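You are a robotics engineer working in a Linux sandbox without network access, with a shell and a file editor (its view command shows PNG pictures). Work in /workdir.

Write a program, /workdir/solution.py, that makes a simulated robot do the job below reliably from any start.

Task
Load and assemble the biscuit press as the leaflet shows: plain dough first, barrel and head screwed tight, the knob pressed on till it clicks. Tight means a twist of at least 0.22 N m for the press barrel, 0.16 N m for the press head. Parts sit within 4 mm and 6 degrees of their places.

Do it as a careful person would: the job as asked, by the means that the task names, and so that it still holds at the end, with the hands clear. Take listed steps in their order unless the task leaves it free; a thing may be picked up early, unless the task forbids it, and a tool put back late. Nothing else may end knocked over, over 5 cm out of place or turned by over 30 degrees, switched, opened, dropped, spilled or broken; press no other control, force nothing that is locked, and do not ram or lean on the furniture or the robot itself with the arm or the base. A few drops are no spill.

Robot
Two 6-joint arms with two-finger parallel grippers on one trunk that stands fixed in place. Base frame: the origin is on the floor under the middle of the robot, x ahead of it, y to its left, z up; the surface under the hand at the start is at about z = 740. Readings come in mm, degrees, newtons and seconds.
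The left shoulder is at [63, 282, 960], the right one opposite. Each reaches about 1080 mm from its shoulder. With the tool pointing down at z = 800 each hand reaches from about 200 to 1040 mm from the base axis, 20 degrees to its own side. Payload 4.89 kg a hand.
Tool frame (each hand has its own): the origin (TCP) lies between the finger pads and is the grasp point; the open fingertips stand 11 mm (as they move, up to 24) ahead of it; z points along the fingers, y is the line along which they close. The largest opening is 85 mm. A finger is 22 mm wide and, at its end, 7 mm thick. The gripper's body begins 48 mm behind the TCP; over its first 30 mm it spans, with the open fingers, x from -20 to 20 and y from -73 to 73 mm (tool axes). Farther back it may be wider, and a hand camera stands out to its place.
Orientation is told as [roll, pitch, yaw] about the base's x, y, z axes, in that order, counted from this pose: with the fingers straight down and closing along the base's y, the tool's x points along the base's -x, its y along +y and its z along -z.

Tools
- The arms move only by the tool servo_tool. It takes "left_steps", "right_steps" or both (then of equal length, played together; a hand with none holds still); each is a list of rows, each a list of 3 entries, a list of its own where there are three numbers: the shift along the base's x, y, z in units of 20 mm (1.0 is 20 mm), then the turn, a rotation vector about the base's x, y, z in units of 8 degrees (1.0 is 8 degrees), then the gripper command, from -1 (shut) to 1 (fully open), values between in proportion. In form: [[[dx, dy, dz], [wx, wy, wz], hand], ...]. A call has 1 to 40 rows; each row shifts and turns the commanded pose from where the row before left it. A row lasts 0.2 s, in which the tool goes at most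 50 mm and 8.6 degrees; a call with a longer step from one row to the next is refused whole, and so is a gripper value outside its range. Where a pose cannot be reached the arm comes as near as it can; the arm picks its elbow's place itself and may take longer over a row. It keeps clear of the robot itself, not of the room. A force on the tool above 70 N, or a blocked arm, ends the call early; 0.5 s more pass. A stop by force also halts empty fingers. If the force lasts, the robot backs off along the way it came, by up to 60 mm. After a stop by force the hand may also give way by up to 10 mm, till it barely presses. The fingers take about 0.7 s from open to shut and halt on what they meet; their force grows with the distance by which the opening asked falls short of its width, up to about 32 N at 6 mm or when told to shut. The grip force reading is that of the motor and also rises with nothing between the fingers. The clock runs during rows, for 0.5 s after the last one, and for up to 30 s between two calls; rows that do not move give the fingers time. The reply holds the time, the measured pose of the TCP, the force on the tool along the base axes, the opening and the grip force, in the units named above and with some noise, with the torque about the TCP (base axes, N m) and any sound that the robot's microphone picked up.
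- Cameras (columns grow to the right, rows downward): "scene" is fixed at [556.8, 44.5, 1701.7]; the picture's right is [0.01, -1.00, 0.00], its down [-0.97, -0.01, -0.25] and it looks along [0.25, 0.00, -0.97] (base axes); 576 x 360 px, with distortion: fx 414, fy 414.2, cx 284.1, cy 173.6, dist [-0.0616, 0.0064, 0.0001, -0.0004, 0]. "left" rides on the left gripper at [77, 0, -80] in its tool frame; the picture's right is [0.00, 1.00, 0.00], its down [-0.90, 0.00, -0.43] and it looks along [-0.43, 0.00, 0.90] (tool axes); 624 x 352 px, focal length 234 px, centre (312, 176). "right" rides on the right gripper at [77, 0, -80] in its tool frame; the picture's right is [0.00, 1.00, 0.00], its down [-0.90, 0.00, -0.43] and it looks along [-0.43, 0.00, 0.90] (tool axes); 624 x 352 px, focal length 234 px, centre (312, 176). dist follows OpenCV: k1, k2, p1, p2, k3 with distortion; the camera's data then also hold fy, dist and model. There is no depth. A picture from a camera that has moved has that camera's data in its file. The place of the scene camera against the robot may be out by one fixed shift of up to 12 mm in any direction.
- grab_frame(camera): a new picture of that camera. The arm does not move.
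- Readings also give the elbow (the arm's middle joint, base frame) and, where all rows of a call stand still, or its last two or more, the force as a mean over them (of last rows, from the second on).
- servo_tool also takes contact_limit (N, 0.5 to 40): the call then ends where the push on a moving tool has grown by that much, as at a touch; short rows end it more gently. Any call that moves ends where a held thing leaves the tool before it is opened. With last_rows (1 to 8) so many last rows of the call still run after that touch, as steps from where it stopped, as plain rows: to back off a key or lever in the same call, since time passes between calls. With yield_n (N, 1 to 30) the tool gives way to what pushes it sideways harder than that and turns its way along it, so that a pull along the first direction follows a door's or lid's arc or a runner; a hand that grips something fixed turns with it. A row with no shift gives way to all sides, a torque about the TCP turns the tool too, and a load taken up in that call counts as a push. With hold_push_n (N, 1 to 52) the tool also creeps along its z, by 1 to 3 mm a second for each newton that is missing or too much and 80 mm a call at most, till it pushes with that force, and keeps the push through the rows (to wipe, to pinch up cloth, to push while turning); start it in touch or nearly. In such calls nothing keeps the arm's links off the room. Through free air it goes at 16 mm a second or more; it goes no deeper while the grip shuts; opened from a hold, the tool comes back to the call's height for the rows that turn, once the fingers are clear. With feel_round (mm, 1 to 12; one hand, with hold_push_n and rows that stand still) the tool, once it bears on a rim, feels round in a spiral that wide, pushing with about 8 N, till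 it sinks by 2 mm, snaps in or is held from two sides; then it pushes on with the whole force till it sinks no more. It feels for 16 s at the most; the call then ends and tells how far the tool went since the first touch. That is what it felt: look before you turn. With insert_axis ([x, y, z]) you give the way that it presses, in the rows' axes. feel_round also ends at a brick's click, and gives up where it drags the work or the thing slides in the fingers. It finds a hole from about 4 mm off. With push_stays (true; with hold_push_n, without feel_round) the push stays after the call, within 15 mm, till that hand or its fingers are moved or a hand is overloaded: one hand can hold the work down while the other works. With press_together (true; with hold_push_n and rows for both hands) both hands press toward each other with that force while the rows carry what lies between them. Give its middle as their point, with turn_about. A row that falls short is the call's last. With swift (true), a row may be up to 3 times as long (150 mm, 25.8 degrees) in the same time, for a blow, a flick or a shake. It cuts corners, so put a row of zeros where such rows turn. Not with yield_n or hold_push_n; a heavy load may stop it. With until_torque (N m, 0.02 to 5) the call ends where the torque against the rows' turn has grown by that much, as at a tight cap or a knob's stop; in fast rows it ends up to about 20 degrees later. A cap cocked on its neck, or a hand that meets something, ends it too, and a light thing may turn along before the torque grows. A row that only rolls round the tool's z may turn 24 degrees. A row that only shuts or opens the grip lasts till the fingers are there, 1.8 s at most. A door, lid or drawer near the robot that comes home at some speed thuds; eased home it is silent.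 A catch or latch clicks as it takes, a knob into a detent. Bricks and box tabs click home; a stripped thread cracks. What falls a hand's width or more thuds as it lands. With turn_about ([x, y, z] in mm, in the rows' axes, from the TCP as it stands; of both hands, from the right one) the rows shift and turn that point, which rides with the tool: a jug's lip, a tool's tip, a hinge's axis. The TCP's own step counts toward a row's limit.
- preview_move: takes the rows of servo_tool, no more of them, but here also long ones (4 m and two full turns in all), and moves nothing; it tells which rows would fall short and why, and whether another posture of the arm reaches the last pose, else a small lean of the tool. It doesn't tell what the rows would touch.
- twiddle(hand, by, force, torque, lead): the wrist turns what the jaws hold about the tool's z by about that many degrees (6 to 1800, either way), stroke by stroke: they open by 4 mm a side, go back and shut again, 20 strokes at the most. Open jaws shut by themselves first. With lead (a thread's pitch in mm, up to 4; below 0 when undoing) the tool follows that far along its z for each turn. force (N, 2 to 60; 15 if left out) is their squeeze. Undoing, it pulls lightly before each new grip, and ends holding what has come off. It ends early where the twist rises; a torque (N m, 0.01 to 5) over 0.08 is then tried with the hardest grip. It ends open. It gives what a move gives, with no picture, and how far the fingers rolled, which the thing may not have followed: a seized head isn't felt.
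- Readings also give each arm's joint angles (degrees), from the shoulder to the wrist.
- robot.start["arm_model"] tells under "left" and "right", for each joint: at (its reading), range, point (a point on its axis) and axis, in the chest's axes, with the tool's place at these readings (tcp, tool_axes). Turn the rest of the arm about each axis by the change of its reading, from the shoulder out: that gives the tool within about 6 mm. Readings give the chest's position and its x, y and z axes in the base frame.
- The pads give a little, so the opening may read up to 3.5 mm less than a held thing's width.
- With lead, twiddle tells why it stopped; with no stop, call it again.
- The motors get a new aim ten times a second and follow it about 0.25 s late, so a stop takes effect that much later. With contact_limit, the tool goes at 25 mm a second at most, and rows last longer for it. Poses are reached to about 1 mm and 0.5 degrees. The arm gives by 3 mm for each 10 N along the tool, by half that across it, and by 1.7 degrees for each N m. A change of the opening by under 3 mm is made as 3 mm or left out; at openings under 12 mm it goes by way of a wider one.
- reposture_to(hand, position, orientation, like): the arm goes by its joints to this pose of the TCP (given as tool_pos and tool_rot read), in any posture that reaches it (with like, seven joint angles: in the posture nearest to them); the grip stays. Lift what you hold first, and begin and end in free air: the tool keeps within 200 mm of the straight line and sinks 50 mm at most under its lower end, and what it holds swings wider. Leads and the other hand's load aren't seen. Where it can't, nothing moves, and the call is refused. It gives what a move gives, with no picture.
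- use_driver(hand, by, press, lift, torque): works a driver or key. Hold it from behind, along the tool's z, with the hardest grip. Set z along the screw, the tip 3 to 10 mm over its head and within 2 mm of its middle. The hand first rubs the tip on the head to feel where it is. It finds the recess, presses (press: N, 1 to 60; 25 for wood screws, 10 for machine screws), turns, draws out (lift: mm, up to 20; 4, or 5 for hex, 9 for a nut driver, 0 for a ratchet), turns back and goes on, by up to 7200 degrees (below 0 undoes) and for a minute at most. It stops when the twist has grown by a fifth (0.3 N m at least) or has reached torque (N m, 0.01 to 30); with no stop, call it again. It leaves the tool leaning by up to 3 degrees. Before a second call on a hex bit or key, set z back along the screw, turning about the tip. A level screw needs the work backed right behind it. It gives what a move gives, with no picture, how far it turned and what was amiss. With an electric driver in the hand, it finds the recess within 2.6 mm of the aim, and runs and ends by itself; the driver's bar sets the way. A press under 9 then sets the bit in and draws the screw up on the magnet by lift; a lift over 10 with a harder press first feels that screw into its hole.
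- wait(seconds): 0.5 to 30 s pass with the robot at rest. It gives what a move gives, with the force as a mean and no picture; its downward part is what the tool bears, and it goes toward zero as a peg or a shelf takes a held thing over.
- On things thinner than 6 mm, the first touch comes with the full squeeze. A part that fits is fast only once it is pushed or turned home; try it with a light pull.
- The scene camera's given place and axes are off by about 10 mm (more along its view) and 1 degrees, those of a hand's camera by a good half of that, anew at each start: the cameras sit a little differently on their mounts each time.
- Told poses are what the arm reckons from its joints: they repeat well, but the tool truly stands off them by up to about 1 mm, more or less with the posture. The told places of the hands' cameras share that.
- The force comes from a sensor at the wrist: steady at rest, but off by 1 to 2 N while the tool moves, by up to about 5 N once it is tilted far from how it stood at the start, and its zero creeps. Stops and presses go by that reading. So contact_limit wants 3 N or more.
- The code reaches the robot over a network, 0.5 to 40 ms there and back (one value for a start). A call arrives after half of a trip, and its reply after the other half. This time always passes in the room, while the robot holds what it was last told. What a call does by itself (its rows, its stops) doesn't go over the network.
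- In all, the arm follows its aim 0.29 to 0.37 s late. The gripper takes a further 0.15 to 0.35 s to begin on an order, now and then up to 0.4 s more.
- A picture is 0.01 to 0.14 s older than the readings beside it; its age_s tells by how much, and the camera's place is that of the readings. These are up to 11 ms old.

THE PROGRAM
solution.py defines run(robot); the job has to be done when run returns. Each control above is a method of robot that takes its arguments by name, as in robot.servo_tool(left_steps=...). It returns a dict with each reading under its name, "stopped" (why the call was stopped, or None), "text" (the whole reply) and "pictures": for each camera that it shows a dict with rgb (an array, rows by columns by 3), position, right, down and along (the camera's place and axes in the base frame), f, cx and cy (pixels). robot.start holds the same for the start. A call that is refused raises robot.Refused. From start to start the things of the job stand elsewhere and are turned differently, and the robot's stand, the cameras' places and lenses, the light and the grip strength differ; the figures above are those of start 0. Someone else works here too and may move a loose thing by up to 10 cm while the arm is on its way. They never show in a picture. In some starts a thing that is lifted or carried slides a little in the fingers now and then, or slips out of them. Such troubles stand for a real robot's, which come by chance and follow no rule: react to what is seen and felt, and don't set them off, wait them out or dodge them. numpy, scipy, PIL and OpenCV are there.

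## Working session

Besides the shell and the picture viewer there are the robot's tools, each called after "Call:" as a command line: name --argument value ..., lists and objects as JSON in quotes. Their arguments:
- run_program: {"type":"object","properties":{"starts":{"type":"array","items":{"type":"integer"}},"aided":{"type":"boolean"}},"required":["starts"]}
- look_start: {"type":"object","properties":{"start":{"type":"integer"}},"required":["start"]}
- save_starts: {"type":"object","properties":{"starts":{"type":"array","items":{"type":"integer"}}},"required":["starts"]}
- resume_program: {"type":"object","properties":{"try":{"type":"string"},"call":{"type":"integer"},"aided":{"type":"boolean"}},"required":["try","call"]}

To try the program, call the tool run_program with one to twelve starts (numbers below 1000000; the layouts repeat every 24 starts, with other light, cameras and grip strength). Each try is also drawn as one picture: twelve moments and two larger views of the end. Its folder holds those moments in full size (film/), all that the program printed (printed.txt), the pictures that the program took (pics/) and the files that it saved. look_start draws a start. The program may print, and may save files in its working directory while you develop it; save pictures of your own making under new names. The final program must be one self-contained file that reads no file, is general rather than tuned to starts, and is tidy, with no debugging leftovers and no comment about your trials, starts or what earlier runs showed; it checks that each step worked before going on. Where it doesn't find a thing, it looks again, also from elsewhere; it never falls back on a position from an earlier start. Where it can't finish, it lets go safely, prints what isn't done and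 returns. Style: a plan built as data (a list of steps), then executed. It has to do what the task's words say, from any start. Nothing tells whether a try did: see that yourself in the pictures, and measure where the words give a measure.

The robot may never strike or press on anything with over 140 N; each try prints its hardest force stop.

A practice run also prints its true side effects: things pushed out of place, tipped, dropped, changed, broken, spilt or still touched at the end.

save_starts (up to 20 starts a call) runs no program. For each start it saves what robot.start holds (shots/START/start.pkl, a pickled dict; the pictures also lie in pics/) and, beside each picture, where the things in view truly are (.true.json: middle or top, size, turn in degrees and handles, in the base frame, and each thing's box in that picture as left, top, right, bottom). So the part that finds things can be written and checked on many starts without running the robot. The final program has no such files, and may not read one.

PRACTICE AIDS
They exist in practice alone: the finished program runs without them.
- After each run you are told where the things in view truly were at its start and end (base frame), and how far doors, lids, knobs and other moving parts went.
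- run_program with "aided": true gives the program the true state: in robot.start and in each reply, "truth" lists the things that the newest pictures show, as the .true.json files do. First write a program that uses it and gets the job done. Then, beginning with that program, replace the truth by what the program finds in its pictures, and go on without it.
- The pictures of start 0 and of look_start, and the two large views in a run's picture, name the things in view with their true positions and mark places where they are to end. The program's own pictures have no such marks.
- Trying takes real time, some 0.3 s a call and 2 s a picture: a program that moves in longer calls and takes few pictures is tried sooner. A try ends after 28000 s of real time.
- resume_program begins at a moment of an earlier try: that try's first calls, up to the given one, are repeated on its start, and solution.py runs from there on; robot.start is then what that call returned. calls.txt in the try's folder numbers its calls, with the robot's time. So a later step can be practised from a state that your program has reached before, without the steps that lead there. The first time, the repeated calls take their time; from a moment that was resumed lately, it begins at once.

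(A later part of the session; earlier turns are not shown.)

```bash
cd /workdir/dev; cat p1_core.py p2_shapes.py
```

```text
"""Loads and assembles the biscuit press with two arms.

The parts are found in the hand cameras' pictures by colour and outline. A part that lies, leans
or is far away is first stood up at a handy place. Every part is then put in from above. Lengths
are in mm, angles in degrees, forces in N, all in the base frame unless a name says otherwise.
"""
import math
from contextlib import contextmanager
from dataclasses import dataclass, field
from functools import lru_cache
from itertools import product
from typing import Callable

import cv2
import numpy as np
from scipy.spatial.transform import Rotation


class Trouble(Exception):
    """A step did not work out; it may be tried again."""


# ---------------------------------------------------------------------------------- geometry

UP = np.array([0.0, 0.0, 1.0])
FINGERS_DOWN = np.diag([-1.0, 1.0, -1.0])


def unit(v):
    v = np.asarray(v, float)
    return v / np.maximum(np.linalg.norm(v, axis=-1, keepdims=True), 1e-9)


def norm(v):
    return np.linalg.norm(v, axis=-1)


def at_height(p, z):
    return np.array([p[0], p[1], z], float)


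def heading(angle):
    return np.array([math.cos(math.radians(angle)), math.sin(math.radians(angle)), 0.0])


def azimuth(v):
    return math.degrees(math.atan2(v[1], v[0]))


def angle_between(a, b):
    return math.degrees(math.acos(np.clip(unit(a) @ unit(b), -1, 1)))


def turn(vector):
    return Rotation.from_rotvec(np.asarray(vector, float), degrees=True).as_matrix()


def turn_vector(matrix):
    return Rotation.from_matrix(matrix).as_rotvec(degrees=True)


def swing(a, b):
    """The shortest turn that takes direction a to direction b, as a rotation vector."""
    axis = np.cross(a, b)
    if norm(axis) < 1e-9:
        axis = np.cross(a, [1.0, 0.0, 0.0] if abs(a[0]) < 0.9 else [0.0, 1.0, 0.0])
    return unit(axis) * angle_between(a, b)


def upright(yaw, lean=0.0):
    """Tool axes for fingers down; a lean tips them toward the yaw, with the camera below."""
    return turn(np.multiply.outer(yaw, UP)) @ turn(np.multiply.outer(lean, [0, -1, 0])) @ FINGERS_DOWN


def yaw_and_tilt(rot):
    tilt = swing(-UP, rot[:, 2])
    return azimuth(-(turn(-tilt) @ rot)[:, 0]), tilt


# ------------------------------------------------------------------------------- the hardware

FULL_OPENING = 85.0
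LENS_PLACE = np.array([77.0, 0.0, -80.0])
LENS_SPREAD = np.array([5.0, 5.0, 5.0, 0.6, 0.6, 0.6])  # how far a camera may sit off its told place
LINK_RADIUS = 50.0
GIVE = 0.3  # mm that the arm gives along the tool for each newton
STILL = np.zeros(3)


def tip_length(opening):
    """How far the fingertips stand ahead of the TCP; they swing forward as they close."""
    return math.sqrt(57.5 ** 2 - (opening / 2 - 5.5) ** 2) - 33.0


def hand_blocks(opening):
    """The gripper with its camera as boxes in the tool frame: (low corner, high corner)."""
    tip, half = tip_length(opening), opening / 2
    knuckle = 58 + 15 * opening / FULL_OPENING
    side = [((-11, half, tip - 14), (11, half + 8, tip)),
            ((-11, half, tip - 30), (11, half + 15, tip - 14)),
            ((-14, half, tip - 56), (14, half + 26, tip - 30)),
            ((-20, 0, -80), (20, knuckle, tip - 62))]
    other = [((lo[0], -hi[1], lo[2]), (hi[0], -lo[1], hi[2])) for lo, hi in side]
    body = [((-38, -42, -145), (38, 42, -78)),
            ((-64, -20, -145), (-38, 20, -98)),
            ((38, -8, -125), (70, 8, -88)),
            ((62, -18, -112), (104, 18, -70))]
    return np.array(side + other + body, float)


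@lru_cache
def hand_points(opening):
    """Points spread over the boxes of the gripper."""
    points = []
    for lo, hi in hand_blocks(opening):
        pitch = 7.5 if hi[2] > -30 else 16
        grid = np.stack(np.meshgrid(*[np.linspace(a, b, max(2, math.ceil((b - a) / pitch) + 1))
                                      for a, b in zip(lo, hi)]), -1).reshape(-1, 3)
        points.append(grid[((grid == lo) | (grid == hi)).any(1)])
    return np.vstack(points)


class Kinematics:
    """Closed-form joint angles of one arm in its elbow-up posture; the left is the mirrored right."""

    def __init__(self, start, side):
        model = start["arm_model"][side]
        point, axis = np.array(model["point"]), np.array(model["axis"])
        self.mirror = np.array([1.0, -1.0 if side == "left" else 1.0, 1.0])
        self.base = point[0] + start["chest position"]
        self.upper = norm(np.cross(point[3] - point[1], axis[1]))
        self.fore = norm(np.cross(point[4] - point[3], axis[1]))
        self.offset = abs((point[6] - point[0]) @ axis[1])
        self.wrist = abs((point[6] - point[4]) @ axis[5])
        self.tool = abs((model["tcp"] - point[5]) @ axis[6])
        limits = np.array(model["range"])[[0, 1, 3, 4, 5, 6]]
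        self.low, self.high = limits[:, 0] + 4, limits[:, 1] - 4
        self.low[[0, 2, 4]] = -30, 16, 12  # neither swung outward, stretched, nor wrist in line

    def solve(self, pos, rot):
        """Joint angles and points along the forearm and wrist, for any stack of poses."""
        rot = rot * self.mirror * self.mirror[:, None]
        x, z = rot[..., 0], rot[..., 2]
        centre = (pos - self.base) * self.mirror - self.tool * z
        reach = np.maximum(norm(centre[..., :2]), self.offset)
        pan = np.arctan2(centre[..., 1], centre[..., 0]) - np.arcsin(self.offset / reach)
        out = np.stack([np.cos(pan), np.sin(pan), 0 * pan], -1)
        inward = np.cross(UP, out)
        link = unit(np.cross(z, inward))
        wrist = centre - self.wrist * link - self.offset * inward
        bend = np.arccos(np.clip(((wrist ** 2).sum(-1) - self.upper ** 2 - self.fore ** 2)
                                 / (2 * self.upper * self.fore), -1, 1))
        lift = (np.arctan2((wrist * out).sum(-1), wrist[..., 2])
                - np.arctan2(self.fore * np.sin(bend), self.upper + self.fore * np.cos(bend)))
        slope = np.arctan2(-link[..., 2], (link * out).sum(-1))
        roll = np.arctan2(-(x * np.cross(z, link)).sum(-1), -(x * link).sum(-1))
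        flex = np.arccos(np.clip((z * inward).sum(-1), -1, 1))
        joints = np.degrees(np.stack([pan, lift, bend, lift + bend - slope, flex, roll], -1))
        elbow = self.upper * (np.sin(lift)[..., None] * out + np.cos(lift)[..., None] * UP)
        knee = wrist + self.offset * inward
        links = np.stack([(elbow + 3 * wrist) / 4, wrist - 25 * inward, wrist + 50 * inward,
                          knee - 20 * link, knee + 40 * link, centre - 20 * z, centre + 60 * z], -2)
        return joints, links * self.mirror + self.base

    def slack(self, pos, rot):
        """Degrees left to the nearest joint limit; below zero the pose is out of reach."""
        joints = self.solve(np.asarray(pos, float), rot)[0]
        return np.minimum(joints - self.low, self.high - joints).min(-1)


class Hand:
    """One arm with its gripper and camera; turns poses into rows."""

    def __init__(self, robot, side):
        self.robot, self.side = robot, side
        self.sign = 1 if side == "left" else -1
        self.kin = Kinematics(robot.start, side)
        self.sounds = []
        self.take(robot.start)
        camera = robot.start["pictures"][side]
        self.lens_axes = np.array([camera["right"], camera["down"], camera["along"]]) @ self.rot
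        self.lens_fix = np.zeros(6)  # shift and turn of the true camera against the told one
        self.lens_trust = np.diag(1 / LENS_SPREAD)
        self.asked = min(self.opening, FULL_OPENING)
        self.hold = None

    def take(self, reply):
        get = lambda name: np.array(reply[f"{self.side}_{name}"], float)
        self.pos, self.force, self.torque = get("tool_pos"), get("contact_force"), get("torque")
        self.rot = Rotation.from_euler("xyz", get("tool_rot"), degrees=True).as_matrix() @ FINGERS_DOWN
        self.opening = float(get("gripper_width"))
        self.stopped = reply.get("stopped") or ""
        self.sounds += [line[6:].strip() for line in reply["text"].splitlines() if line.startswith("heard:")]

    @property
    def tips(self):
        return self.pos + self.rot[:, 2] * tip_length(self.opening)

    def distance(self, points):
        """Distance from points to this gripper and its wrist."""
        blocks, local = hand_blocks(self.opening), ((points - self.pos) @ self.rot)[..., None, :]
        to_blocks = norm(np.maximum(np.maximum(blocks[:, 0] - local, local - blocks[:, 1]), 0)).min(-1)
        to_links = norm(points[..., None, :] - self.kin.solve(self.pos, self.rot)[1]).min(-1) - LINK_RADIUS
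        return np.minimum(to_blocks, to_links)

    def look(self):
        self.rest(1)
        return Picture(self.robot.grab_frame(camera=self.side)["pictures"][self.side], self)

    def play(self, steps, **options):
        """Runs (shift, turn) steps as rows; tells whether they all ran."""
        grip = float(np.clip(self.asked / FULL_OPENING * 2 - 1, -1, 1))
        rows = [[(np.asarray(shift) / 20).tolist(), (np.asarray(spin) / 8).tolist(), grip] for shift, spin in steps]
        for first in range(0, len(rows), 40):
            self.take(self.robot.servo_tool(**{self.side + "_steps": rows[first:first + 40]}, **options))
            if self.stopped:
                return False
        return True

    def rest(self, rows=3):
        self.play([(STILL, STILL)] * rows)

    def grip(self, opening):
        self.asked = min(opening, FULL_OPENING)
        self.rest(1)
        if self.stopped:
            self.rest(4)

    def shift(self, by, stride=10.0, **options):
        count = max(1, math.ceil(norm(by) / stride))
        return self.play([(by / count, STILL)] * count, **options)

    def roll(self, by, stride=22.0, **options):
        """Turns about the tool's own axis, counterclockwise as seen from behind the hand."""
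        count = max(1, math.ceil(abs(by) / stride))
        return self.play([(STILL, -self.rot[:, 2] * by / count)] * count, **options)

    def room_to_roll(self, direction):
        angles = np.arange(5.0, 360.0, 5.0)
        slack = self.kin.slack(self.pos, turn(np.outer(angles, -direction * self.rot[:, 2])) @ self.rot)
        return angles[np.argmax(slack < 2)] - 5

    def route(self, start, goal, stride=25.0):
        """Poses along a straight line, turning the way round that the wrist allows, or None."""
        (pos0, rot0), (pos1, rot1) = start, goal
        (yaw0, tilt0), (yaw1, tilt1) = yaw_and_tilt(rot0), yaw_and_tilt(rot1)
        short = (yaw1 - yaw0 + 180) % 360 - 180
        for spin in (short, short - math.copysign(360, short)):
            count = max(1, math.ceil(max(norm(pos1 - pos0) / stride, (abs(spin) + norm(tilt1 - tilt0)) / 8.3)))
            share = np.arange(count + 1)[:, None] / count
            pos = pos0 + share * (pos1 - pos0)
            rot = turn(tilt0 + share * (tilt1 - tilt0)) @ upright(yaw0 + share[:, 0] * spin)
            joints = self.kin.solve(pos, rot)[0]
            inside = (joints > self.kin.low - 4) & (joints < self.kin.high + 3)
            if inside[1:].all() and np.abs(np.diff(joints, axis=0)).max() < 45:
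                return pos, rot
        return None

    def go(self, pos, rot, stride=25.0):
        """Moves straight through free air."""
        for _ in range(12):
            path = self.route((self.pos, self.rot), (pos, rot), stride)
            if path is None:
                raise Trouble(f"the {self.side} hand cannot reach {np.round(pos)}")
            turns = turn_vector(path[1][1:] @ path[1][:-1].transpose(0, 2, 1))
            if self.play(zip(np.diff(path[0], axis=0), turns)):
                if norm(pos - self.pos) < 2.5 and norm(turn_vector(rot @ self.rot.T)) < 2:
                    return
            elif "left the tool" not in self.stopped:
                raise Trouble(f"the {self.side} hand met something on its way")
            self.check_hold()
        raise Trouble(f"the {self.side} hand does not get to {np.round(pos)}")

    def check_hold(self):
        """The jaws close when a rigid part leaves them; a soft one has to be looked for."""
        if self.hold and not self.hold.soft and abs(self.opening - self.hold.width) > 4:
            name, self.hold = self.hold.thing.name, None
            raise Trouble(f"the {name} is not between the fingers")

    def settle(self, pos, rot, within=0.3):
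        """Nudges the tool until it reads the pose; the joints stick by about half a millimetre."""
        self.go(pos, rot, stride=10)
        for _ in range(8):
            miss, askew = pos - self.pos, turn_vector(rot @ self.rot.T)
            if norm(miss[:2]) < within and abs(miss[2]) < 0.7 and norm(askew) < 0.6:
                break
            self.play([(0.6 * miss, 0.4 * askew)])

    def feel(self, by, limit=4.0, stride=2.0):
        """Shifts until the tool bears on something; returns how much of the way is left."""
        way, goal, idle = unit(by), self.pos + by, self.force
        left = norm(by)
        for _ in range(12):
            if self.shift(way * left, stride, contact_limit=limit):
                break
            self.check_hold()
            lost_touch = "left the tool" in self.stopped
            self.rest()
            before, left = left, (goal - self.pos) @ way
            if left < 0.5 or (idle - self.force) @ way > 0.6 * limit or (before - left < 0.7 and not lost_touch):
                break
        return (goal - self.pos) @ way


# ---------------------------------------------------------------------------------- the things

class Shape:
    """A solid of revolution about z, or with a stretch a block with rounded corners.

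    The profile lists (radius, height) corners: along the underside outward, up, and back in.
    """
    CELL, MARGIN, FACETS = 0.25, 50.0, 48

    def __init__(self, colour, profile, stretch=(0.0, 0.0), pitch=3.0):
        self.colour, self.profile, self.stretch = colour, np.array(profile, float), np.array(stretch)
        self.radius, self.height = self.profile.max(0)
        self.extent = math.hypot(self.radius + norm(self.stretch), self.height / 2)
        self.build_field()
        self.build_edges(pitch)
        self.build_skin()
        hull = cv2.convexHull(np.float32([*self.profile, (0, 0), (0, self.height)]))[:, 0]
        self.rest_tilts = [0.0] + [math.degrees(math.atan2(dz, dr)) for dr, dz in np.roll(hull, -1, 0) - hull
                                   if dz > 8] + [180.0]

    def build_field(self):
        size = ((self.profile.max(0) + 2 * self.MARGIN) / self.CELL).astype(int)
        solid = np.zeros(size[::-1], np.uint8)
        for half in (self.profile, self.profile * [-1, 1]):
            cv2.fillPoly(solid, [np.round((half + self.MARGIN) / self.CELL).astype(np.int32)], 1)
        away = lambda mask: cv2.distanceTransform(mask, cv2.DIST_L2, cv2.DIST_MASK_PRECISE)
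        self.field = (away(1 - solid) - away(solid)) * self.CELL

    def build_edges(self, pitch):
        """Samples every edge of a mesh, with its direction and the normals of its two faces."""
        def circle(offset):
            angle = (np.arange(self.FACETS) + offset) * 2 * np.pi / self.FACETS
            return np.stack([np.cos(angle), np.sin(angle)], -1)

        def spin(section, ring, stretch):
            flat = section[:, None, :1] * ring + np.sign(ring) * stretch
            return np.concatenate([flat, np.broadcast_to(section[:, None, 1:], flat.shape[:2] + (1,))], -1)

        self.rings = spin(self.profile, circle(0.5), self.stretch)
        faces = spin(unit(np.roll(self.profile, -1, 0) - self.profile)[:, ::-1] * [1, -1], circle(1), 0)
        start = np.concatenate([self.rings, self.rings]).reshape(-1, 3)
        span = np.concatenate([np.roll(self.rings, -1, 1), np.roll(self.rings, -1, 0)]).reshape(-1, 3) - start
        sides = np.stack([np.concatenate([faces, faces]),
                          np.concatenate([np.roll(faces, 1, 0), np.roll(faces, 1, 1)])], -2).reshape(-1, 2, 3)
        radius = self.profile[:, 0]
        real = np.repeat(np.r_[radius > 0, np.abs(faces[:, 0, 2]) < 0.99] & np.r_[radius >= 0, radius > 0], self.FACETS)
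        count = np.ceil(norm(span) / pitch).astype(int) * real
        edge = np.repeat(np.arange(len(count)), count)
        share = np.concatenate([(np.arange(n) + 0.5) / n for n in count if n])
        self.points = start[edge] + share[:, None] * span[edge]
        self.spans, self.sides = span[edge] / count[edge, None], sides[edge]
        convex = (np.cross(self.sides[:, 1], self.sides[:, 0]) * self.spans).sum(-1) < 0
        self.crease = convex & ((self.sides[:, 0] * self.sides[:, 1]).sum(-1) < 0.6)

    def build_skin(self, count=120):
        """A few points spread evenly over the surface."""
        following = np.roll(self.profile, -1, 0)
        girth = self.profile[:, 0] + following[:, 0] + self.stretch.sum()
        area = np.r_[0, np.cumsum(norm(following - self.profile) * girth)]
        share = np.linspace(0, area[-1], count + 2)[1:-1]
        radius, z = (np.interp(share, area, np.r_[values, values[0]]) for values in self.profile.T)
        ring = np.stack([np.cos(2.4 * np.arange(count)), np.sin(2.4 * np.arange(count))], -1)
        self.hull = self.rings[:, ::3].reshape(-1, 3)
        self.skin = np.c_[ring * radius[:, None] + np.clip(1.3 * ring, -1, 1) * self.stretch, z]

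    def distance(self, points):
        """Signed distance of points in the shape's own frame."""
        flat = np.abs(points[..., :2]) - self.stretch if self.stretch.any() else points[..., :2]
        radius = norm(np.maximum(flat, 0)) if self.stretch.any() else norm(flat)
        cells = (np.stack([points[..., 2], radius], -1) + self.MARGIN) / self.CELL + 0.5
        inside = np.clip(cells, 0, np.array(self.field.shape) - 1)
        return self.field[inside[..., 0].astype(int), inside[..., 1].astype(int)] + norm(cells - inside) * self.CELL


DOUGH = [(0, 0), (19, 0), (20.3, 1.5), (20.3, 33.5), (19, 35), (0, 35)]
SHAPES = {
    "foot": Shape("copper", [(28, 0), (46, 0), (46, 3), (33.3, 14), (32.2, 17), (32.2, 27), (26.3, 27),
                             (25, 24.5), (25, 16), (18.7, 15.5), (18.7, 14.9)]),
    "disc": Shape("steel", [(0, 0), (24.6, 0), (24.6, 2), (0, 2)]),
    "barrel": Shape("steel", [(22, 0), (24.4, 0), (24.4, 100), (22, 100)]),
    "plain": Shape("yellow", DOUGH),
    "cocoa": Shape("brown", DOUGH),
    "piston": Shape("white", [(0, 0), (21, 0), (21, 10), (11, 10), (11, 26), (7, 26), (5.6, 23), (5.6, 12), (0, 12)]),
    "head": Shape("copper", [(25, 0), (29.8, 0), (29.8, 13.5), (28.4, 16), (11, 16), (11, 26), (6.6, 26),
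                             (5.6, 24), (5.6, 10), (25, 10)]),
    "rod": Shape("steel", [(0, 0), (3, 0), (5, 3), (5, 107.5), (3.5, 110), (0, 110)]),
    "knob": Shape("black", [(0, 0), (11.5, 0), (11.5, 3), (17.5, 9.5), (17.5, 18.5), (15.3, 21.7), (3, 25), (0, 25)]),
    "holder": Shape("tan", [(0, 0), (1, 0), (1, 30), (0, 30)], stretch=(64, 24)),
    "board": Shape("green", [(0, 0), (1, 0), (1, 12), (0, 12)], stretch=(162.8, 296.7), pitch=8),
}
TABLE_TOP = 740.0
BOARD_TOP = TABLE_TOP + SHAPES["board"].height


@dataclass(eq=False)
class Thing:
    name: str
    pos: np.ndarray  # the middle of its underside
    rot: np.ndarray = field(default_factory=lambda: np.eye(3))

    @property
    def shape(self):
        return SHAPES[self.name]

    @property
    def axis(self):
        return self.rot[:, 2]

    @property
    def middle(self):
        return self.pos + self.axis * self.shape.height / 2

    @property
    def tilt(self):
        return angle_between(self.axis, UP)

    def copy(self):
        return Thing(self.name, self.pos.copy(), self.rot.copy())

    def placed(self, points):
        return points @ self.rot.T + self.pos

    def carried(self, pos, rot):
        """The thing as it stands when the frame that it is given in has this pose."""
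        return Thing(self.name, rot @ self.pos + pos, rot @ self.rot)

    def seen_from(self, pos, rot):
        return Thing(self.name, (self.pos - pos) @ rot, rot.T @ self.rot)

    def distance(self, points):
        return self.shape.distance((points - self.pos) @ self.rot)

    def nudge(self, shift, spin=(0, 0, 0)):
        middle = self.middle + shift
        self.rot = turn(spin) @ self.rot
        self.pos = middle - self.axis * self.shape.height / 2

    def hides(self, points, eye, margin):
        """Which points it hides from the eye."""
        ray = unit(eye - points)
        along = ((self.middle - points) * ray).sum(-1)
        room = self.shape.extent ** 2 - ((self.middle - points) ** 2).sum(-1) + along ** 2
        half = np.sqrt(np.maximum(room, 0))
        top = self.placed(self.shape.rings)[..., 2].max()
        first, last = np.maximum(along - half, 1.5), np.minimum(along + half, (top - points[:, 2]) / np.maximum(ray[:, 2], 0.01))
        near = np.flatnonzero((room > 0) & (last > first))
        depth = np.linspace(first[near], last[near], 48).T
        hidden = np.zeros(len(points), bool)
        hidden[near] = self.distance(points[near, None] + depth[..., None] * ray[near, None]).min(-1, initial=9) < margin
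        return hidden
```

```bash
cd /workdir/dev; cat p3_vision.py p4_finding.py
```

```text
# -------------------------------------------------------------------------------------- seeing

class Picture:
    """One picture of a hand's camera, which follows later corrections of that camera's place."""

    def __init__(self, data, hand):
        self.hand, self.rgb = hand, data["rgb"]
        self.focal, self.centre = data["f"], np.array([data["cx"], data["cy"]]) - 0.5
        self.told_axes = np.array([data["right"], data["down"], data["along"]], float)
        self.tool_pos, self.tool_rot = hand.pos.copy(), self.told_axes.T @ hand.lens_axes
        self.told_eye = self.tool_pos + self.tool_rot @ LENS_PLACE
        red, green, blue = np.moveaxis(cv2.GaussianBlur(self.rgb.astype(np.float32), (0, 0), 0.6), -1, 0)
        self.tones = np.dstack([(red + green + blue) / 3, red - green, 0.7 * (blue - green)])
        self.open = np.ones(self.rgb.shape[:2], np.uint8)  # not covered by the hand's own fingers
        for low, high in hand_blocks(hand.opening)[:8]:
            corners = np.array([[x, y, z] for x in (low[0], high[0]) for y in (low[1], high[1])
                                for z in (max(low[2], -62), high[2])])
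            hull = cv2.convexHull(self.project(corners @ self.tool_rot.T + self.tool_pos).astype(np.int32))
            cv2.fillConvexPoly(self.open, hull, 0)
        self.open = cv2.erode(self.open, np.ones((5, 5), np.uint8), borderValue=0)
        self.odds = {}

    @property
    def eye(self):
        return self.told_eye + self.hand.lens_fix[:3] @ self.told_axes

    @property
    def axes(self):
        return self.told_axes @ turn(self.hand.lens_fix[3:] @ self.told_axes).T

    def project(self, points):
        local = (points - self.eye) @ self.axes.T
        return self.centre + self.focal * local[..., :2] / np.maximum(local[..., 2:], 1.0)

    def silhouette(self, thing, grow=0):
        mask = np.zeros(self.open.shape, np.uint8)
        rings = np.round(8 * self.project(thing.placed(thing.shape.rings))).astype(np.int32)
        for band in np.concatenate([rings, np.roll(rings, 1, 0)], 1):
            cv2.fillConvexPoly(mask, cv2.convexHull(band), 1, shift=3)
        brush = np.ones((2 * abs(grow) + 1,) * 2, np.uint8)
        return (cv2.dilate if grow > 0 else cv2.erode)(mask, brush) > 0

    def on_plane(self, pixels, z):
        ray = np.concatenate([(pixels - self.centre) / self.focal, np.ones(pixels.shape[:-1] + (1,))], -1) @ self.axes
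        return self.eye + ray * (z - self.eye[2]) / np.minimum(ray[..., 2:], -0.05)

    @staticmethod
    def sample(image, pixels):
        flat = pixels.reshape(len(pixels), -1, 2).astype(np.float32)
        return cv2.remap(image, flat, None, cv2.INTER_LINEAR).reshape(pixels.shape[:-1] + image.shape[2:])

    def edges(self, thing, others, reach):
        """Finds the thing's visible edges in the picture, at most reach pixels from where they are due."""
        shape, eye, axes = thing.shape, self.eye, self.axes
        facing = (shape.sides * ((eye - thing.pos) @ thing.rot - shape.points)[:, None]).sum(-1) > 0
        shown = (facing[:, 0] != facing[:, 1]) | (facing[:, 0] & shape.crease)
        points, spans = thing.placed(shape.points[shown]), shape.spans[shown] @ thing.rot.T
        keep = self.sample(self.open, self.project(points)) > 0
        for other in [thing] + [o for o in others if o.name != thing.name]:
            keep[keep] = ~other.hides(points[keep], eye, -0.6 if other is thing else 0.5)
        if keep.sum() < 6:
            return None
        points, spans = points[keep], spans[keep]
        pixels, local = self.project(points), (points - eye) @ axes.T
        slope = (axes[:2] - (local[:, :2] / local[:, 2:])[..., None] * axes[2]) * (self.focal / local[:, 2, None, None])
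        run = (slope @ spans[..., None])[..., 0]
        along = unit(run)
        across = along[:, ::-1] * [1, -1]
        steps = np.arange(-reach - 1, reach + 1.01, 0.5)
        grid = (pixels[:, None, None] + steps[:, None, None] * across[:, None, None]
                + np.array([-1.0, 0.0, 1.0])[:, None] * along[:, None, None])
        tones = self.sample(self.tones, grid)
        change = norm((tones[:, 2:] - tones[:, :-2]).mean(2))
        skew = norm(tones[:, 2:-2, 2] - tones[:, 2:-2, 0]) / 2
        middle = change[:, 1:-1]
        clear = np.maximum(middle ** 2 - 2.5 * skew ** 2, 0) / (middle ** 2 + 5.0 ** 2)
        clear *= (middle >= change[:, :-2]) & (middle >= change[:, 2:])
        best, rows = (np.sqrt(middle * clear) * np.exp(-0.9 * (steps[2:-2] / reach) ** 2)).argmax(1), np.arange(len(points))
        before, top, after = (change[rows, best + k] for k in range(3))
        offset = steps[best + 2] + np.clip(0.25 * (after - before) / np.maximum(2 * top - before - after, 1e-3), -0.5, 0.5)
        strength = clear[rows, best]
        return Edges(points, (across[:, None] @ slope)[:, 0], offset, norm(run), strength)


@dataclass
class Edges:
    points: np.ndarray  # on the thing
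    pull: np.ndarray  # pixels across the edge for each millimetre that a point moves
    offset: np.ndarray  # pixels from where the edge is due to where it was found
    length: np.ndarray
    strength: np.ndarray

    def jacobian(self, pivot):
        return np.hstack([self.pull, np.radians(np.cross(self.points - pivot, self.pull))])

    @property
    def support(self):
        """How many pixels of edge are where they are due."""
        return (self.length * self.strength * np.exp(-0.5 * (self.offset / 0.8) ** 2)).sum()


def adjust(things, pictures, others, rule, reaches=(5, 3, 2, 1.5), hands=()):
    """Fits the things' poses, and the given hands' cameras, to the edges in the pictures.

    rule(thing) gives what else is known of a pose: rows and right-hand sides, in standard deviations.
    """
    slots = {id(item): slice(6 * k, 6 * k + 6) for k, item in enumerate([*things, *hands])}
    size = 6 * len(slots)

    def spread(rows, item):
        wide = np.zeros((len(rows), size))
        wide[:, slots[id(item)]] = rows
        return wide

    lenses = {hand: hand.lens_fix for hand in hands}
    for reach in reaches:
        rows, offsets, weights = [np.zeros((0, size))], [[]], [[]]
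        for picture in pictures:
            for thing in things:
                edges = picture.edges(thing, others, reach)
                if edges is None:
                    continue
                rows.append(spread(edges.jacobian(thing.middle), thing))
                if picture.hand in hands:
                    frame = np.kron(np.eye(2), picture.told_axes.T)
                    rows[-1] -= spread(edges.jacobian(picture.eye) @ frame, picture.hand)
                offsets.append(edges.offset)
                weights.append(edges.strength * np.minimum(edges.length, 5) / 2)
        rows, offsets, weights = np.vstack(rows), np.concatenate(offsets), np.concatenate(weights)
        known = [(spread(a, thing), b) for thing in things for a, b in [rule(thing)]]
        known += [(spread(hand.lens_trust, hand), hand.lens_trust @ (lenses[hand] - hand.lens_fix)) for hand in hands]
        a, b = np.vstack([a for a, _ in known]), np.concatenate([b for _, b in known])
        step = np.zeros(size)
        for scale in np.geomspace(reach, max(0.35, reach / 5), 5):
            weighted = rows.T * weights / (1 + ((offsets - rows @ step) / scale) ** 2) ** 2
            doubt = np.linalg.inv(weighted @ rows + a.T @ a + 0.01 * np.eye(size))
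            step = doubt @ (weighted @ offsets + a.T @ b)
        for thing in things:
            thing.nudge(*step[slots[id(thing)]].reshape(2, 3))
        for hand in hands:
            hand.lens_fix = hand.lens_fix + step[slots[id(hand)]]
    for hand in hands:  # neighbouring edge points err alike, so trust the result less than it claims
        hand.lens_trust = np.linalg.cholesky(np.linalg.inv(doubt[slots[id(hand)], slots[id(hand)]])).T / 3


def standing_at(z):
    """The rule for a thing that stands upright at a known height."""
    return lambda thing: (np.eye(6)[2:5] * 30, 30 * np.r_[z - thing.pos[2], swing(thing.axis, UP)[:2]])


def only_shifted(thing):
    """The rule for a thing that can only have moved sideways."""
    return np.eye(6)[2:] * 30, np.zeros(4)


# ------------------------------------------------------------------------------------- finding

# The shades of each colour: mean, then spread, of log brightness, redness and yellowness.
COLOURS = {
    "marble": [(-0.15, 0.0, 0.0, 0.35, 0.015, 0.015)],
    "green": [(-0.75, -0.15, 0.10, 0.45, 0.025, 0.02)],
    "copper": [(-1.3, 0.32, 0.17, 0.45, 0.10, 0.04), (-0.7, 0.23, 0.16, 0.3, 0.045, 0.022),
               (-0.2, 0.15, 0.14, 0.3, 0.05, 0.025)],
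    "yellow": [(0.0, 0.025, 0.10, 0.25, 0.015, 0.02), (-0.55, 0.04, 0.14, 0.35, 0.02, 0.025)],
    "brown": [(-1.4, 0.18, 0.07, 0.45, 0.06, 0.025), (-2.3, 0.10, 0.04, 0.3, 0.05, 0.025)],
    "white": [(0.1, -0.01, 0.0, 0.2, 0.012, 0.012), (-0.6, -0.01, 0.015, 0.35, 0.02, 0.02)],
    "steel": [(-0.1, -0.01, 0.0, 0.35, 0.015, 0.015), (-0.8, -0.05, 0.04, 0.5, 0.05, 0.03),
              (-1.8, -0.15, 0.11, 0.45, 0.06, 0.04)],
    "black": [(-1.65, 0.0, 0.0, 0.5, 0.025, 0.025)],
    "tan": [(-0.5, 0.10, 0.125, 0.33, 0.022, 0.02)],
}
SEARCH_ORDER = ["foot", "holder", "head", "plain", "cocoa", "knob", "barrel", "disc", "rod", "piston"]
IN_HOLDER = {"disc": (30.0, 40.0), "rod": (40.0, 6.0)}  # distance from its middle, height of the underside
REVERSIBLE = ("disc", "barrel", "plain", "cocoa")
GOOD_MATCH = 0.3
LEAFLET_FOOT, WALL = 168.0, 570.0  # ahead of and to the left of the board's middle


def find_board(pictures):
    """The board, roughly, from its green; None unless the pictures show all of it."""
    cell, origin = 4.0, np.array([200.0, -1000.0])
    seen = np.zeros((500, 300), np.uint8)
    ground = np.stack([*np.meshgrid(np.arange(300), np.arange(500)), np.zeros(seen.shape)], -1) * cell
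    for picture in pictures:
        red, green, blue = np.moveaxis(cv2.GaussianBlur(picture.rgb.astype(np.float32), (0, 0), 1.0), -1, 0)
        mask = ((green > 1.25 * red + 4) & (green > 1.08 * blue + 2)).astype(np.uint8)
        seen |= picture.sample(mask, picture.project(ground + at_height(origin, BOARD_TOP)))
    count, labels, stats, _ = cv2.connectedComponentsWithStats(cv2.morphologyEx(seen, cv2.MORPH_OPEN, np.ones((3, 3))))
    if count < 2:
        return None
    patch = np.argwhere(labels == 1 + stats[1:, cv2.CC_STAT_AREA].argmax())[:, ::-1] * cell + origin
    centre, size, angle = cv2.minAreaRect(patch.astype(np.float32))
    if norm(np.sort(size) - 2 * SHAPES["board"].stretch) > 60:
        return None
    return Thing("board", at_height(centre, TABLE_TOP), turn(((angle + 45) % 90 - 45) * UP))


def peaks(score, count, apart):
    score, found = score.copy(), []
    for _ in range(count):
        found.append(np.unravel_index(score.argmax(), score.shape))
        cv2.circle(score, (int(found[-1][1]), int(found[-1][0])), int(apart), -1e9, -1)
    return found


class Scene:
    """What is known of the things on the table, and how to find them in pictures."""

    def __init__(self, board):
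        self.board = board
        self.things = {}
        self.white = {}  # each camera's colour of the table top

    def floor(self, points, margin=-0.5):
        local = (points - self.board.pos) @ self.board.rot
        return np.where((np.abs(local[..., :2]) < self.board.shape.stretch + margin).all(-1), BOARD_TOP, TABLE_TOP)

    def gap(self, points, ignore, most):
        """Distance to the nearest thing, to the leaflet that leans behind the board or to the wall."""
        x, y, z = np.moveaxis((points - self.board.pos) @ self.board.rot, -1, 0)
        gap = np.minimum(np.minimum(0.8 * (LEAFLET_FOOT - x) + 0.6 * z, WALL - y), most)
        for thing in self.others(*ignore):
            (x0, y0, z0), reach = (thing.middle - self.board.pos) @ self.board.rot, thing.shape.extent + most
            near = (z < z0 + reach) & (np.abs(y - y0) < reach) & (np.abs(x - x0) < reach)
            gap[near] = np.minimum(gap[near], thing.distance(points[near]))
        return gap

    def others(self, *names):
        return [thing for name, thing in self.things.items() if name not in names]

    def calibrate(self, pictures, hands):
        """Corrects the cameras' places by the board's edges and takes their white from the table top."""
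        adjust([self.board], pictures, [], standing_at(TABLE_TOP), (14, 10, 7, 5, 3, 2), hands)
        strip = self.board.placed(np.array([[x, y * side, 0.0] for x in range(-140, 141, 10)
                                            for y in range(315, 376, 10) for side in (-1, 1)]))
        for hand in hands:
            views = [(picture, picture.project(strip)) for picture in pictures if picture.hand is hand]
            shades = [picture.sample(picture.rgb, pixels)[picture.sample(picture.open, pixels) > 0] for picture, pixels in views]
            self.white[hand.side] = np.median(np.vstack(shades), 0).astype(np.float32)

    def odds(self, picture, colour):
        """For each pixel, the log odds that it shows this colour and not the bare board or table."""
        if not picture.odds:
            rgb = cv2.GaussianBlur(picture.rgb.astype(np.float32), (0, 0), 0.8) / self.white[picture.hand.side]
            total = rgb.sum(-1) + 0.15
            looks = np.dstack([np.log(total / 3.15), -np.diff(rgb) / total[..., None]])
            chance = {name: sum((1 + (((looks - shade[:3]) / shade[3:]) ** 2).sum(-1) / 6) ** -4.5 / shade[3:].prod()
                                for shade in np.float32(shades)) / len(shades) for name, shades in COLOURS.items()}
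            bare = (chance["green"] * picture.silhouette(self.board, 3)
                    + chance["marble"] * ~picture.silhouette(self.board, -3)
                    + 0.1 * (sum(chance.values()) - chance["steel"]) + 5)
            chance["steel"] += chance["white"] + 0.3 * chance["black"] + 0.4 * bare  # it mirrors what is around it
            picture.odds = {name: np.log(np.minimum(value / bare, 10) + 0.1) * picture.open for name, value in chance.items()}
        return picture.odds[colour]

    def unexplained(self, picture, name):
        """The odds for a thing's colour, but nothing where another known thing is seen."""
        odds = self.odds(picture, SHAPES[name].colour).copy()
        for other in self.others(name, *["holder"] * (name in IN_HOLDER)):
            odds[picture.silhouette(other, 1)] = 0
        return odds

    def seat_in_holder(self, thing):
        """The height at which the holder would carry the thing, if it is over the holder."""
        holder = self.things.get("holder")
        if thing.name in IN_HOLDER and holder and thing.tilt < 20 and holder.distance(at_height(thing.pos, holder.middle[2])) < 0:
            return holder.pos[2] + IN_HOLDER[thing.name][1]
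        return None

    def resting(self, thing):
        """The rule for a thing that rests on what is below it."""
        seat = self.seat_in_holder(thing)
        if seat is not None:
            rows, sides = standing_at(seat)(thing)
            weight = np.array([1, 0.03, 0.03] if thing.name == "rod" else [1, 1, 1])
            return rows * weight[:, None], sides * weight
        points = thing.placed(thing.shape.rings).reshape(-1, 3)
        floor = self.floor(points)
        rest = min(thing.shape.rest_tilts, key=lambda tilt: abs(tilt - thing.tilt))
        settled = floor.min() == floor.max() or abs(rest - thing.tilt) < 7
        if settled and rest in (0, 180):
            level = swing(thing.axis, UP * np.sign(thing.axis[2]))[:2]
            return np.eye(6)[2:5] * 30, 30 * np.r_[floor.max() + thing.shape.height / 2 - thing.middle[2], level]
        lowest = (points[:, 2] - floor).argmin()
        rows = [np.r_[UP, np.radians(np.cross(points[lowest] - thing.middle, UP))], np.r_[0, 0, 0, unit(np.cross(UP, thing.axis))]]
        weight = np.array([5.0, 2.0 * settled])
        return rows * weight[:, None], weight * [floor[lowest] - points[lowest, 2], rest - thing.tilt]

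    def odds_on(self, thing, pictures):
        """The odds of the thing's colour at the points of it that are in view; zero where another covers it."""
        views = [(picture, picture.project(thing.placed(thing.shape.skin))) for picture in pictures]
        return np.concatenate([[]] + [picture.sample(self.unexplained(picture, thing.name), pixels)[picture.sample(picture.open, pixels) > 0]
                                      for picture, pixels in views])

    def gone(self, thing, pictures):
        """Whether the pictures clearly show something else where the thing should be."""
        odds = self.odds_on(thing, [picture for picture in pictures if norm(picture.eye - thing.middle) < 300])
        return np.count_nonzero(odds) > 70 and np.count_nonzero(odds > 0) < 0.12 * np.count_nonzero(odds)

    def match(self, thing, pictures):
        """How well the pictures bear out a pose, by edges and by colour: about 1 at best."""
        found = [edges for picture in pictures for edges in [picture.edges(thing, [self.board, *self.others()], 2)] if edges]
        outline = sum(edges.support for edges in found) / (sum(edges.length.sum() for edges in found) + 20)
        odds = self.odds_on(thing, pictures)
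        shown = np.count_nonzero(odds)
        return outline * (1 + 0.35 * odds.sum() / (shown + 20)) * min(1, 3 * shown / (len(odds) + 1))

    def fit(self, thing, pictures, reaches=(5, 3, 2, 1.5)):
        adjust([thing], pictures, [self.board, *self.others()], self.resting, reaches)
        if thing.name in REVERSIBLE and thing.tilt > 90:
            thing.nudge(0, 180 * thing.rot[:, 0])
        return self.match(thing, pictures)

    def ground(self, cell):
        """A grid over the part of the table where things may be."""
        x, y = np.meshgrid(np.arange(-190, 200, cell), np.arange(-460, 460, cell))
        return self.board.placed(np.stack([x, y, 0 * x], -1))

    def by_colour(self, name, pictures):
        """Likely poses: resting poses around the spots of the thing's colour, tuned to cover it."""
        shape, random = SHAPES[name], np.random.default_rng(0)
        odds = [self.unexplained(picture, name) for picture in pictures]
        colour_at = lambda points: sum(p.sample(image, p.project(points)) for p, image in zip(pictures, odds))
        ground = self.ground(3.0)
        ground[..., 2] = self.floor(ground) + min(shape.radius, shape.height / 2)
        score = cv2.GaussianBlur(np.maximum(colour_at(ground), 0), (0, 0), shape.extent / 8)
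        tilts = [0] if name == "holder" else [27, *shape.rest_tilts[:-1 if name in REVERSIBLE else None]]
        found = []
        for spot in peaks(score, 3, shape.extent / 2.5):
            for tilt in tilts:
                tries = np.c_[np.tile(ground[spot][:2], (12, 1)), np.arange(12) * 30]
                for spread in (1, 0.6, 0.3, 0.15):
                    tries = np.repeat(tries, 10, 0)
                    tries += spread * random.normal(size=tries.shape) * [shape.extent / 3, shape.extent / 3, 25]
                    rots = turn(tries[:, 2:] * UP) @ turn([0, tilt, 0])
                    points = (shape.skin - UP * shape.height / 2) @ rots.transpose(0, 2, 1) + (tries * [1, 1, 0])[:, None]
                    height = (self.floor(points) - points[..., 2]).max(1)
                    merit = colour_at(points + height[:, None, None] * UP).mean(1)
                    best = np.argsort(-merit)[:12]
                    tries = tries[best]
                middle, rot = at_height(tries[0], height[best[0]]), rots[best[0]]
                found.append((merit[best[0]], Thing(name, middle - rot[:, 2] * shape.height / 2, rot)))
        found.sort(key=lambda pair: -pair[0])
        return [thing for _, thing in found[:5]]

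    def by_rims(self, name, pictures, cell=1.5):
        """Likely upright poses, from round edges of the right size at the right heights."""
        profile, ground, found = SHAPES[name].profile, self.ground(cell), []
        rims = profile[(profile[:, 1] > np.roll(profile[:, 1], 1)) & (profile[:, 0] > np.roll(profile[:, 0], -1))]
        offsets = np.mgrid[-33:34, -33:34][::-1].astype(np.float32) * cell
        distance = np.hypot(*offsets) + 1e-3
        for floor in (BOARD_TOP, TABLE_TOP):
            score = 0
            for radius, height in rims:
                tensor = 0
                for picture in pictures:
                    pixels = picture.project(ground + (floor - TABLE_TOP + height) * UP)
                    flat = picture.sample(picture.tones, pixels)
                    dx, dy = cv2.Sobel(flat, -1, 1, 0), cv2.Sobel(flat, -1, 0, 1)
                    weight = picture.sample(picture.open, pixels) / ((dx ** 2 + dy ** 2).sum(-1) + 40.0 ** 2)
                    tensor = tensor + np.stack([(dx ** 2 - dy ** 2).sum(-1), (2 * dx * dy).sum(-1)]) * weight
                ring = np.exp(-((distance - radius) / cell) ** 2)
                kernels = np.stack([offsets[0] ** 2 - offsets[1] ** 2, 2 * offsets[0] * offsets[1]]) * ring / distance ** 2
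                score = score + sum(cv2.filter2D(part, -1, kernel) for part, kernel in zip(tensor, kernels)) / ring.sum()
            found += [Thing(name, at_height(ground[spot], floor)) for spot in peaks(score, 3, 15)]
        return found

    def in_holder(self, name, pictures):
        if name not in IN_HOLDER or "holder" not in self.things:
            return []
        along, height = IN_HOLDER[name]
        return [Thing(name, self.things["holder"].placed(np.array([side * along, 0, height]))) for side in (-1, 1)]

    def search(self, name, pictures):
        """Looks for a thing that is not among the known ones, and adds it if it is found."""
        best, best_match = None, GOOD_MATCH
        solid = self.others(*["holder"] * (name in IN_HOLDER))
        for source in (self.in_holder, self.by_colour, self.by_rims):
            for thing in source(name, pictures):
                match = self.fit(thing, pictures)
                if match > best_match and all(other.distance(thing.placed(thing.shape.skin)).min() > -3 for other in solid):
                    best, best_match = thing, match
            if best_match > GOOD_MATCH + 0.15:
                break
        if best:
            self.things[name] = best
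```

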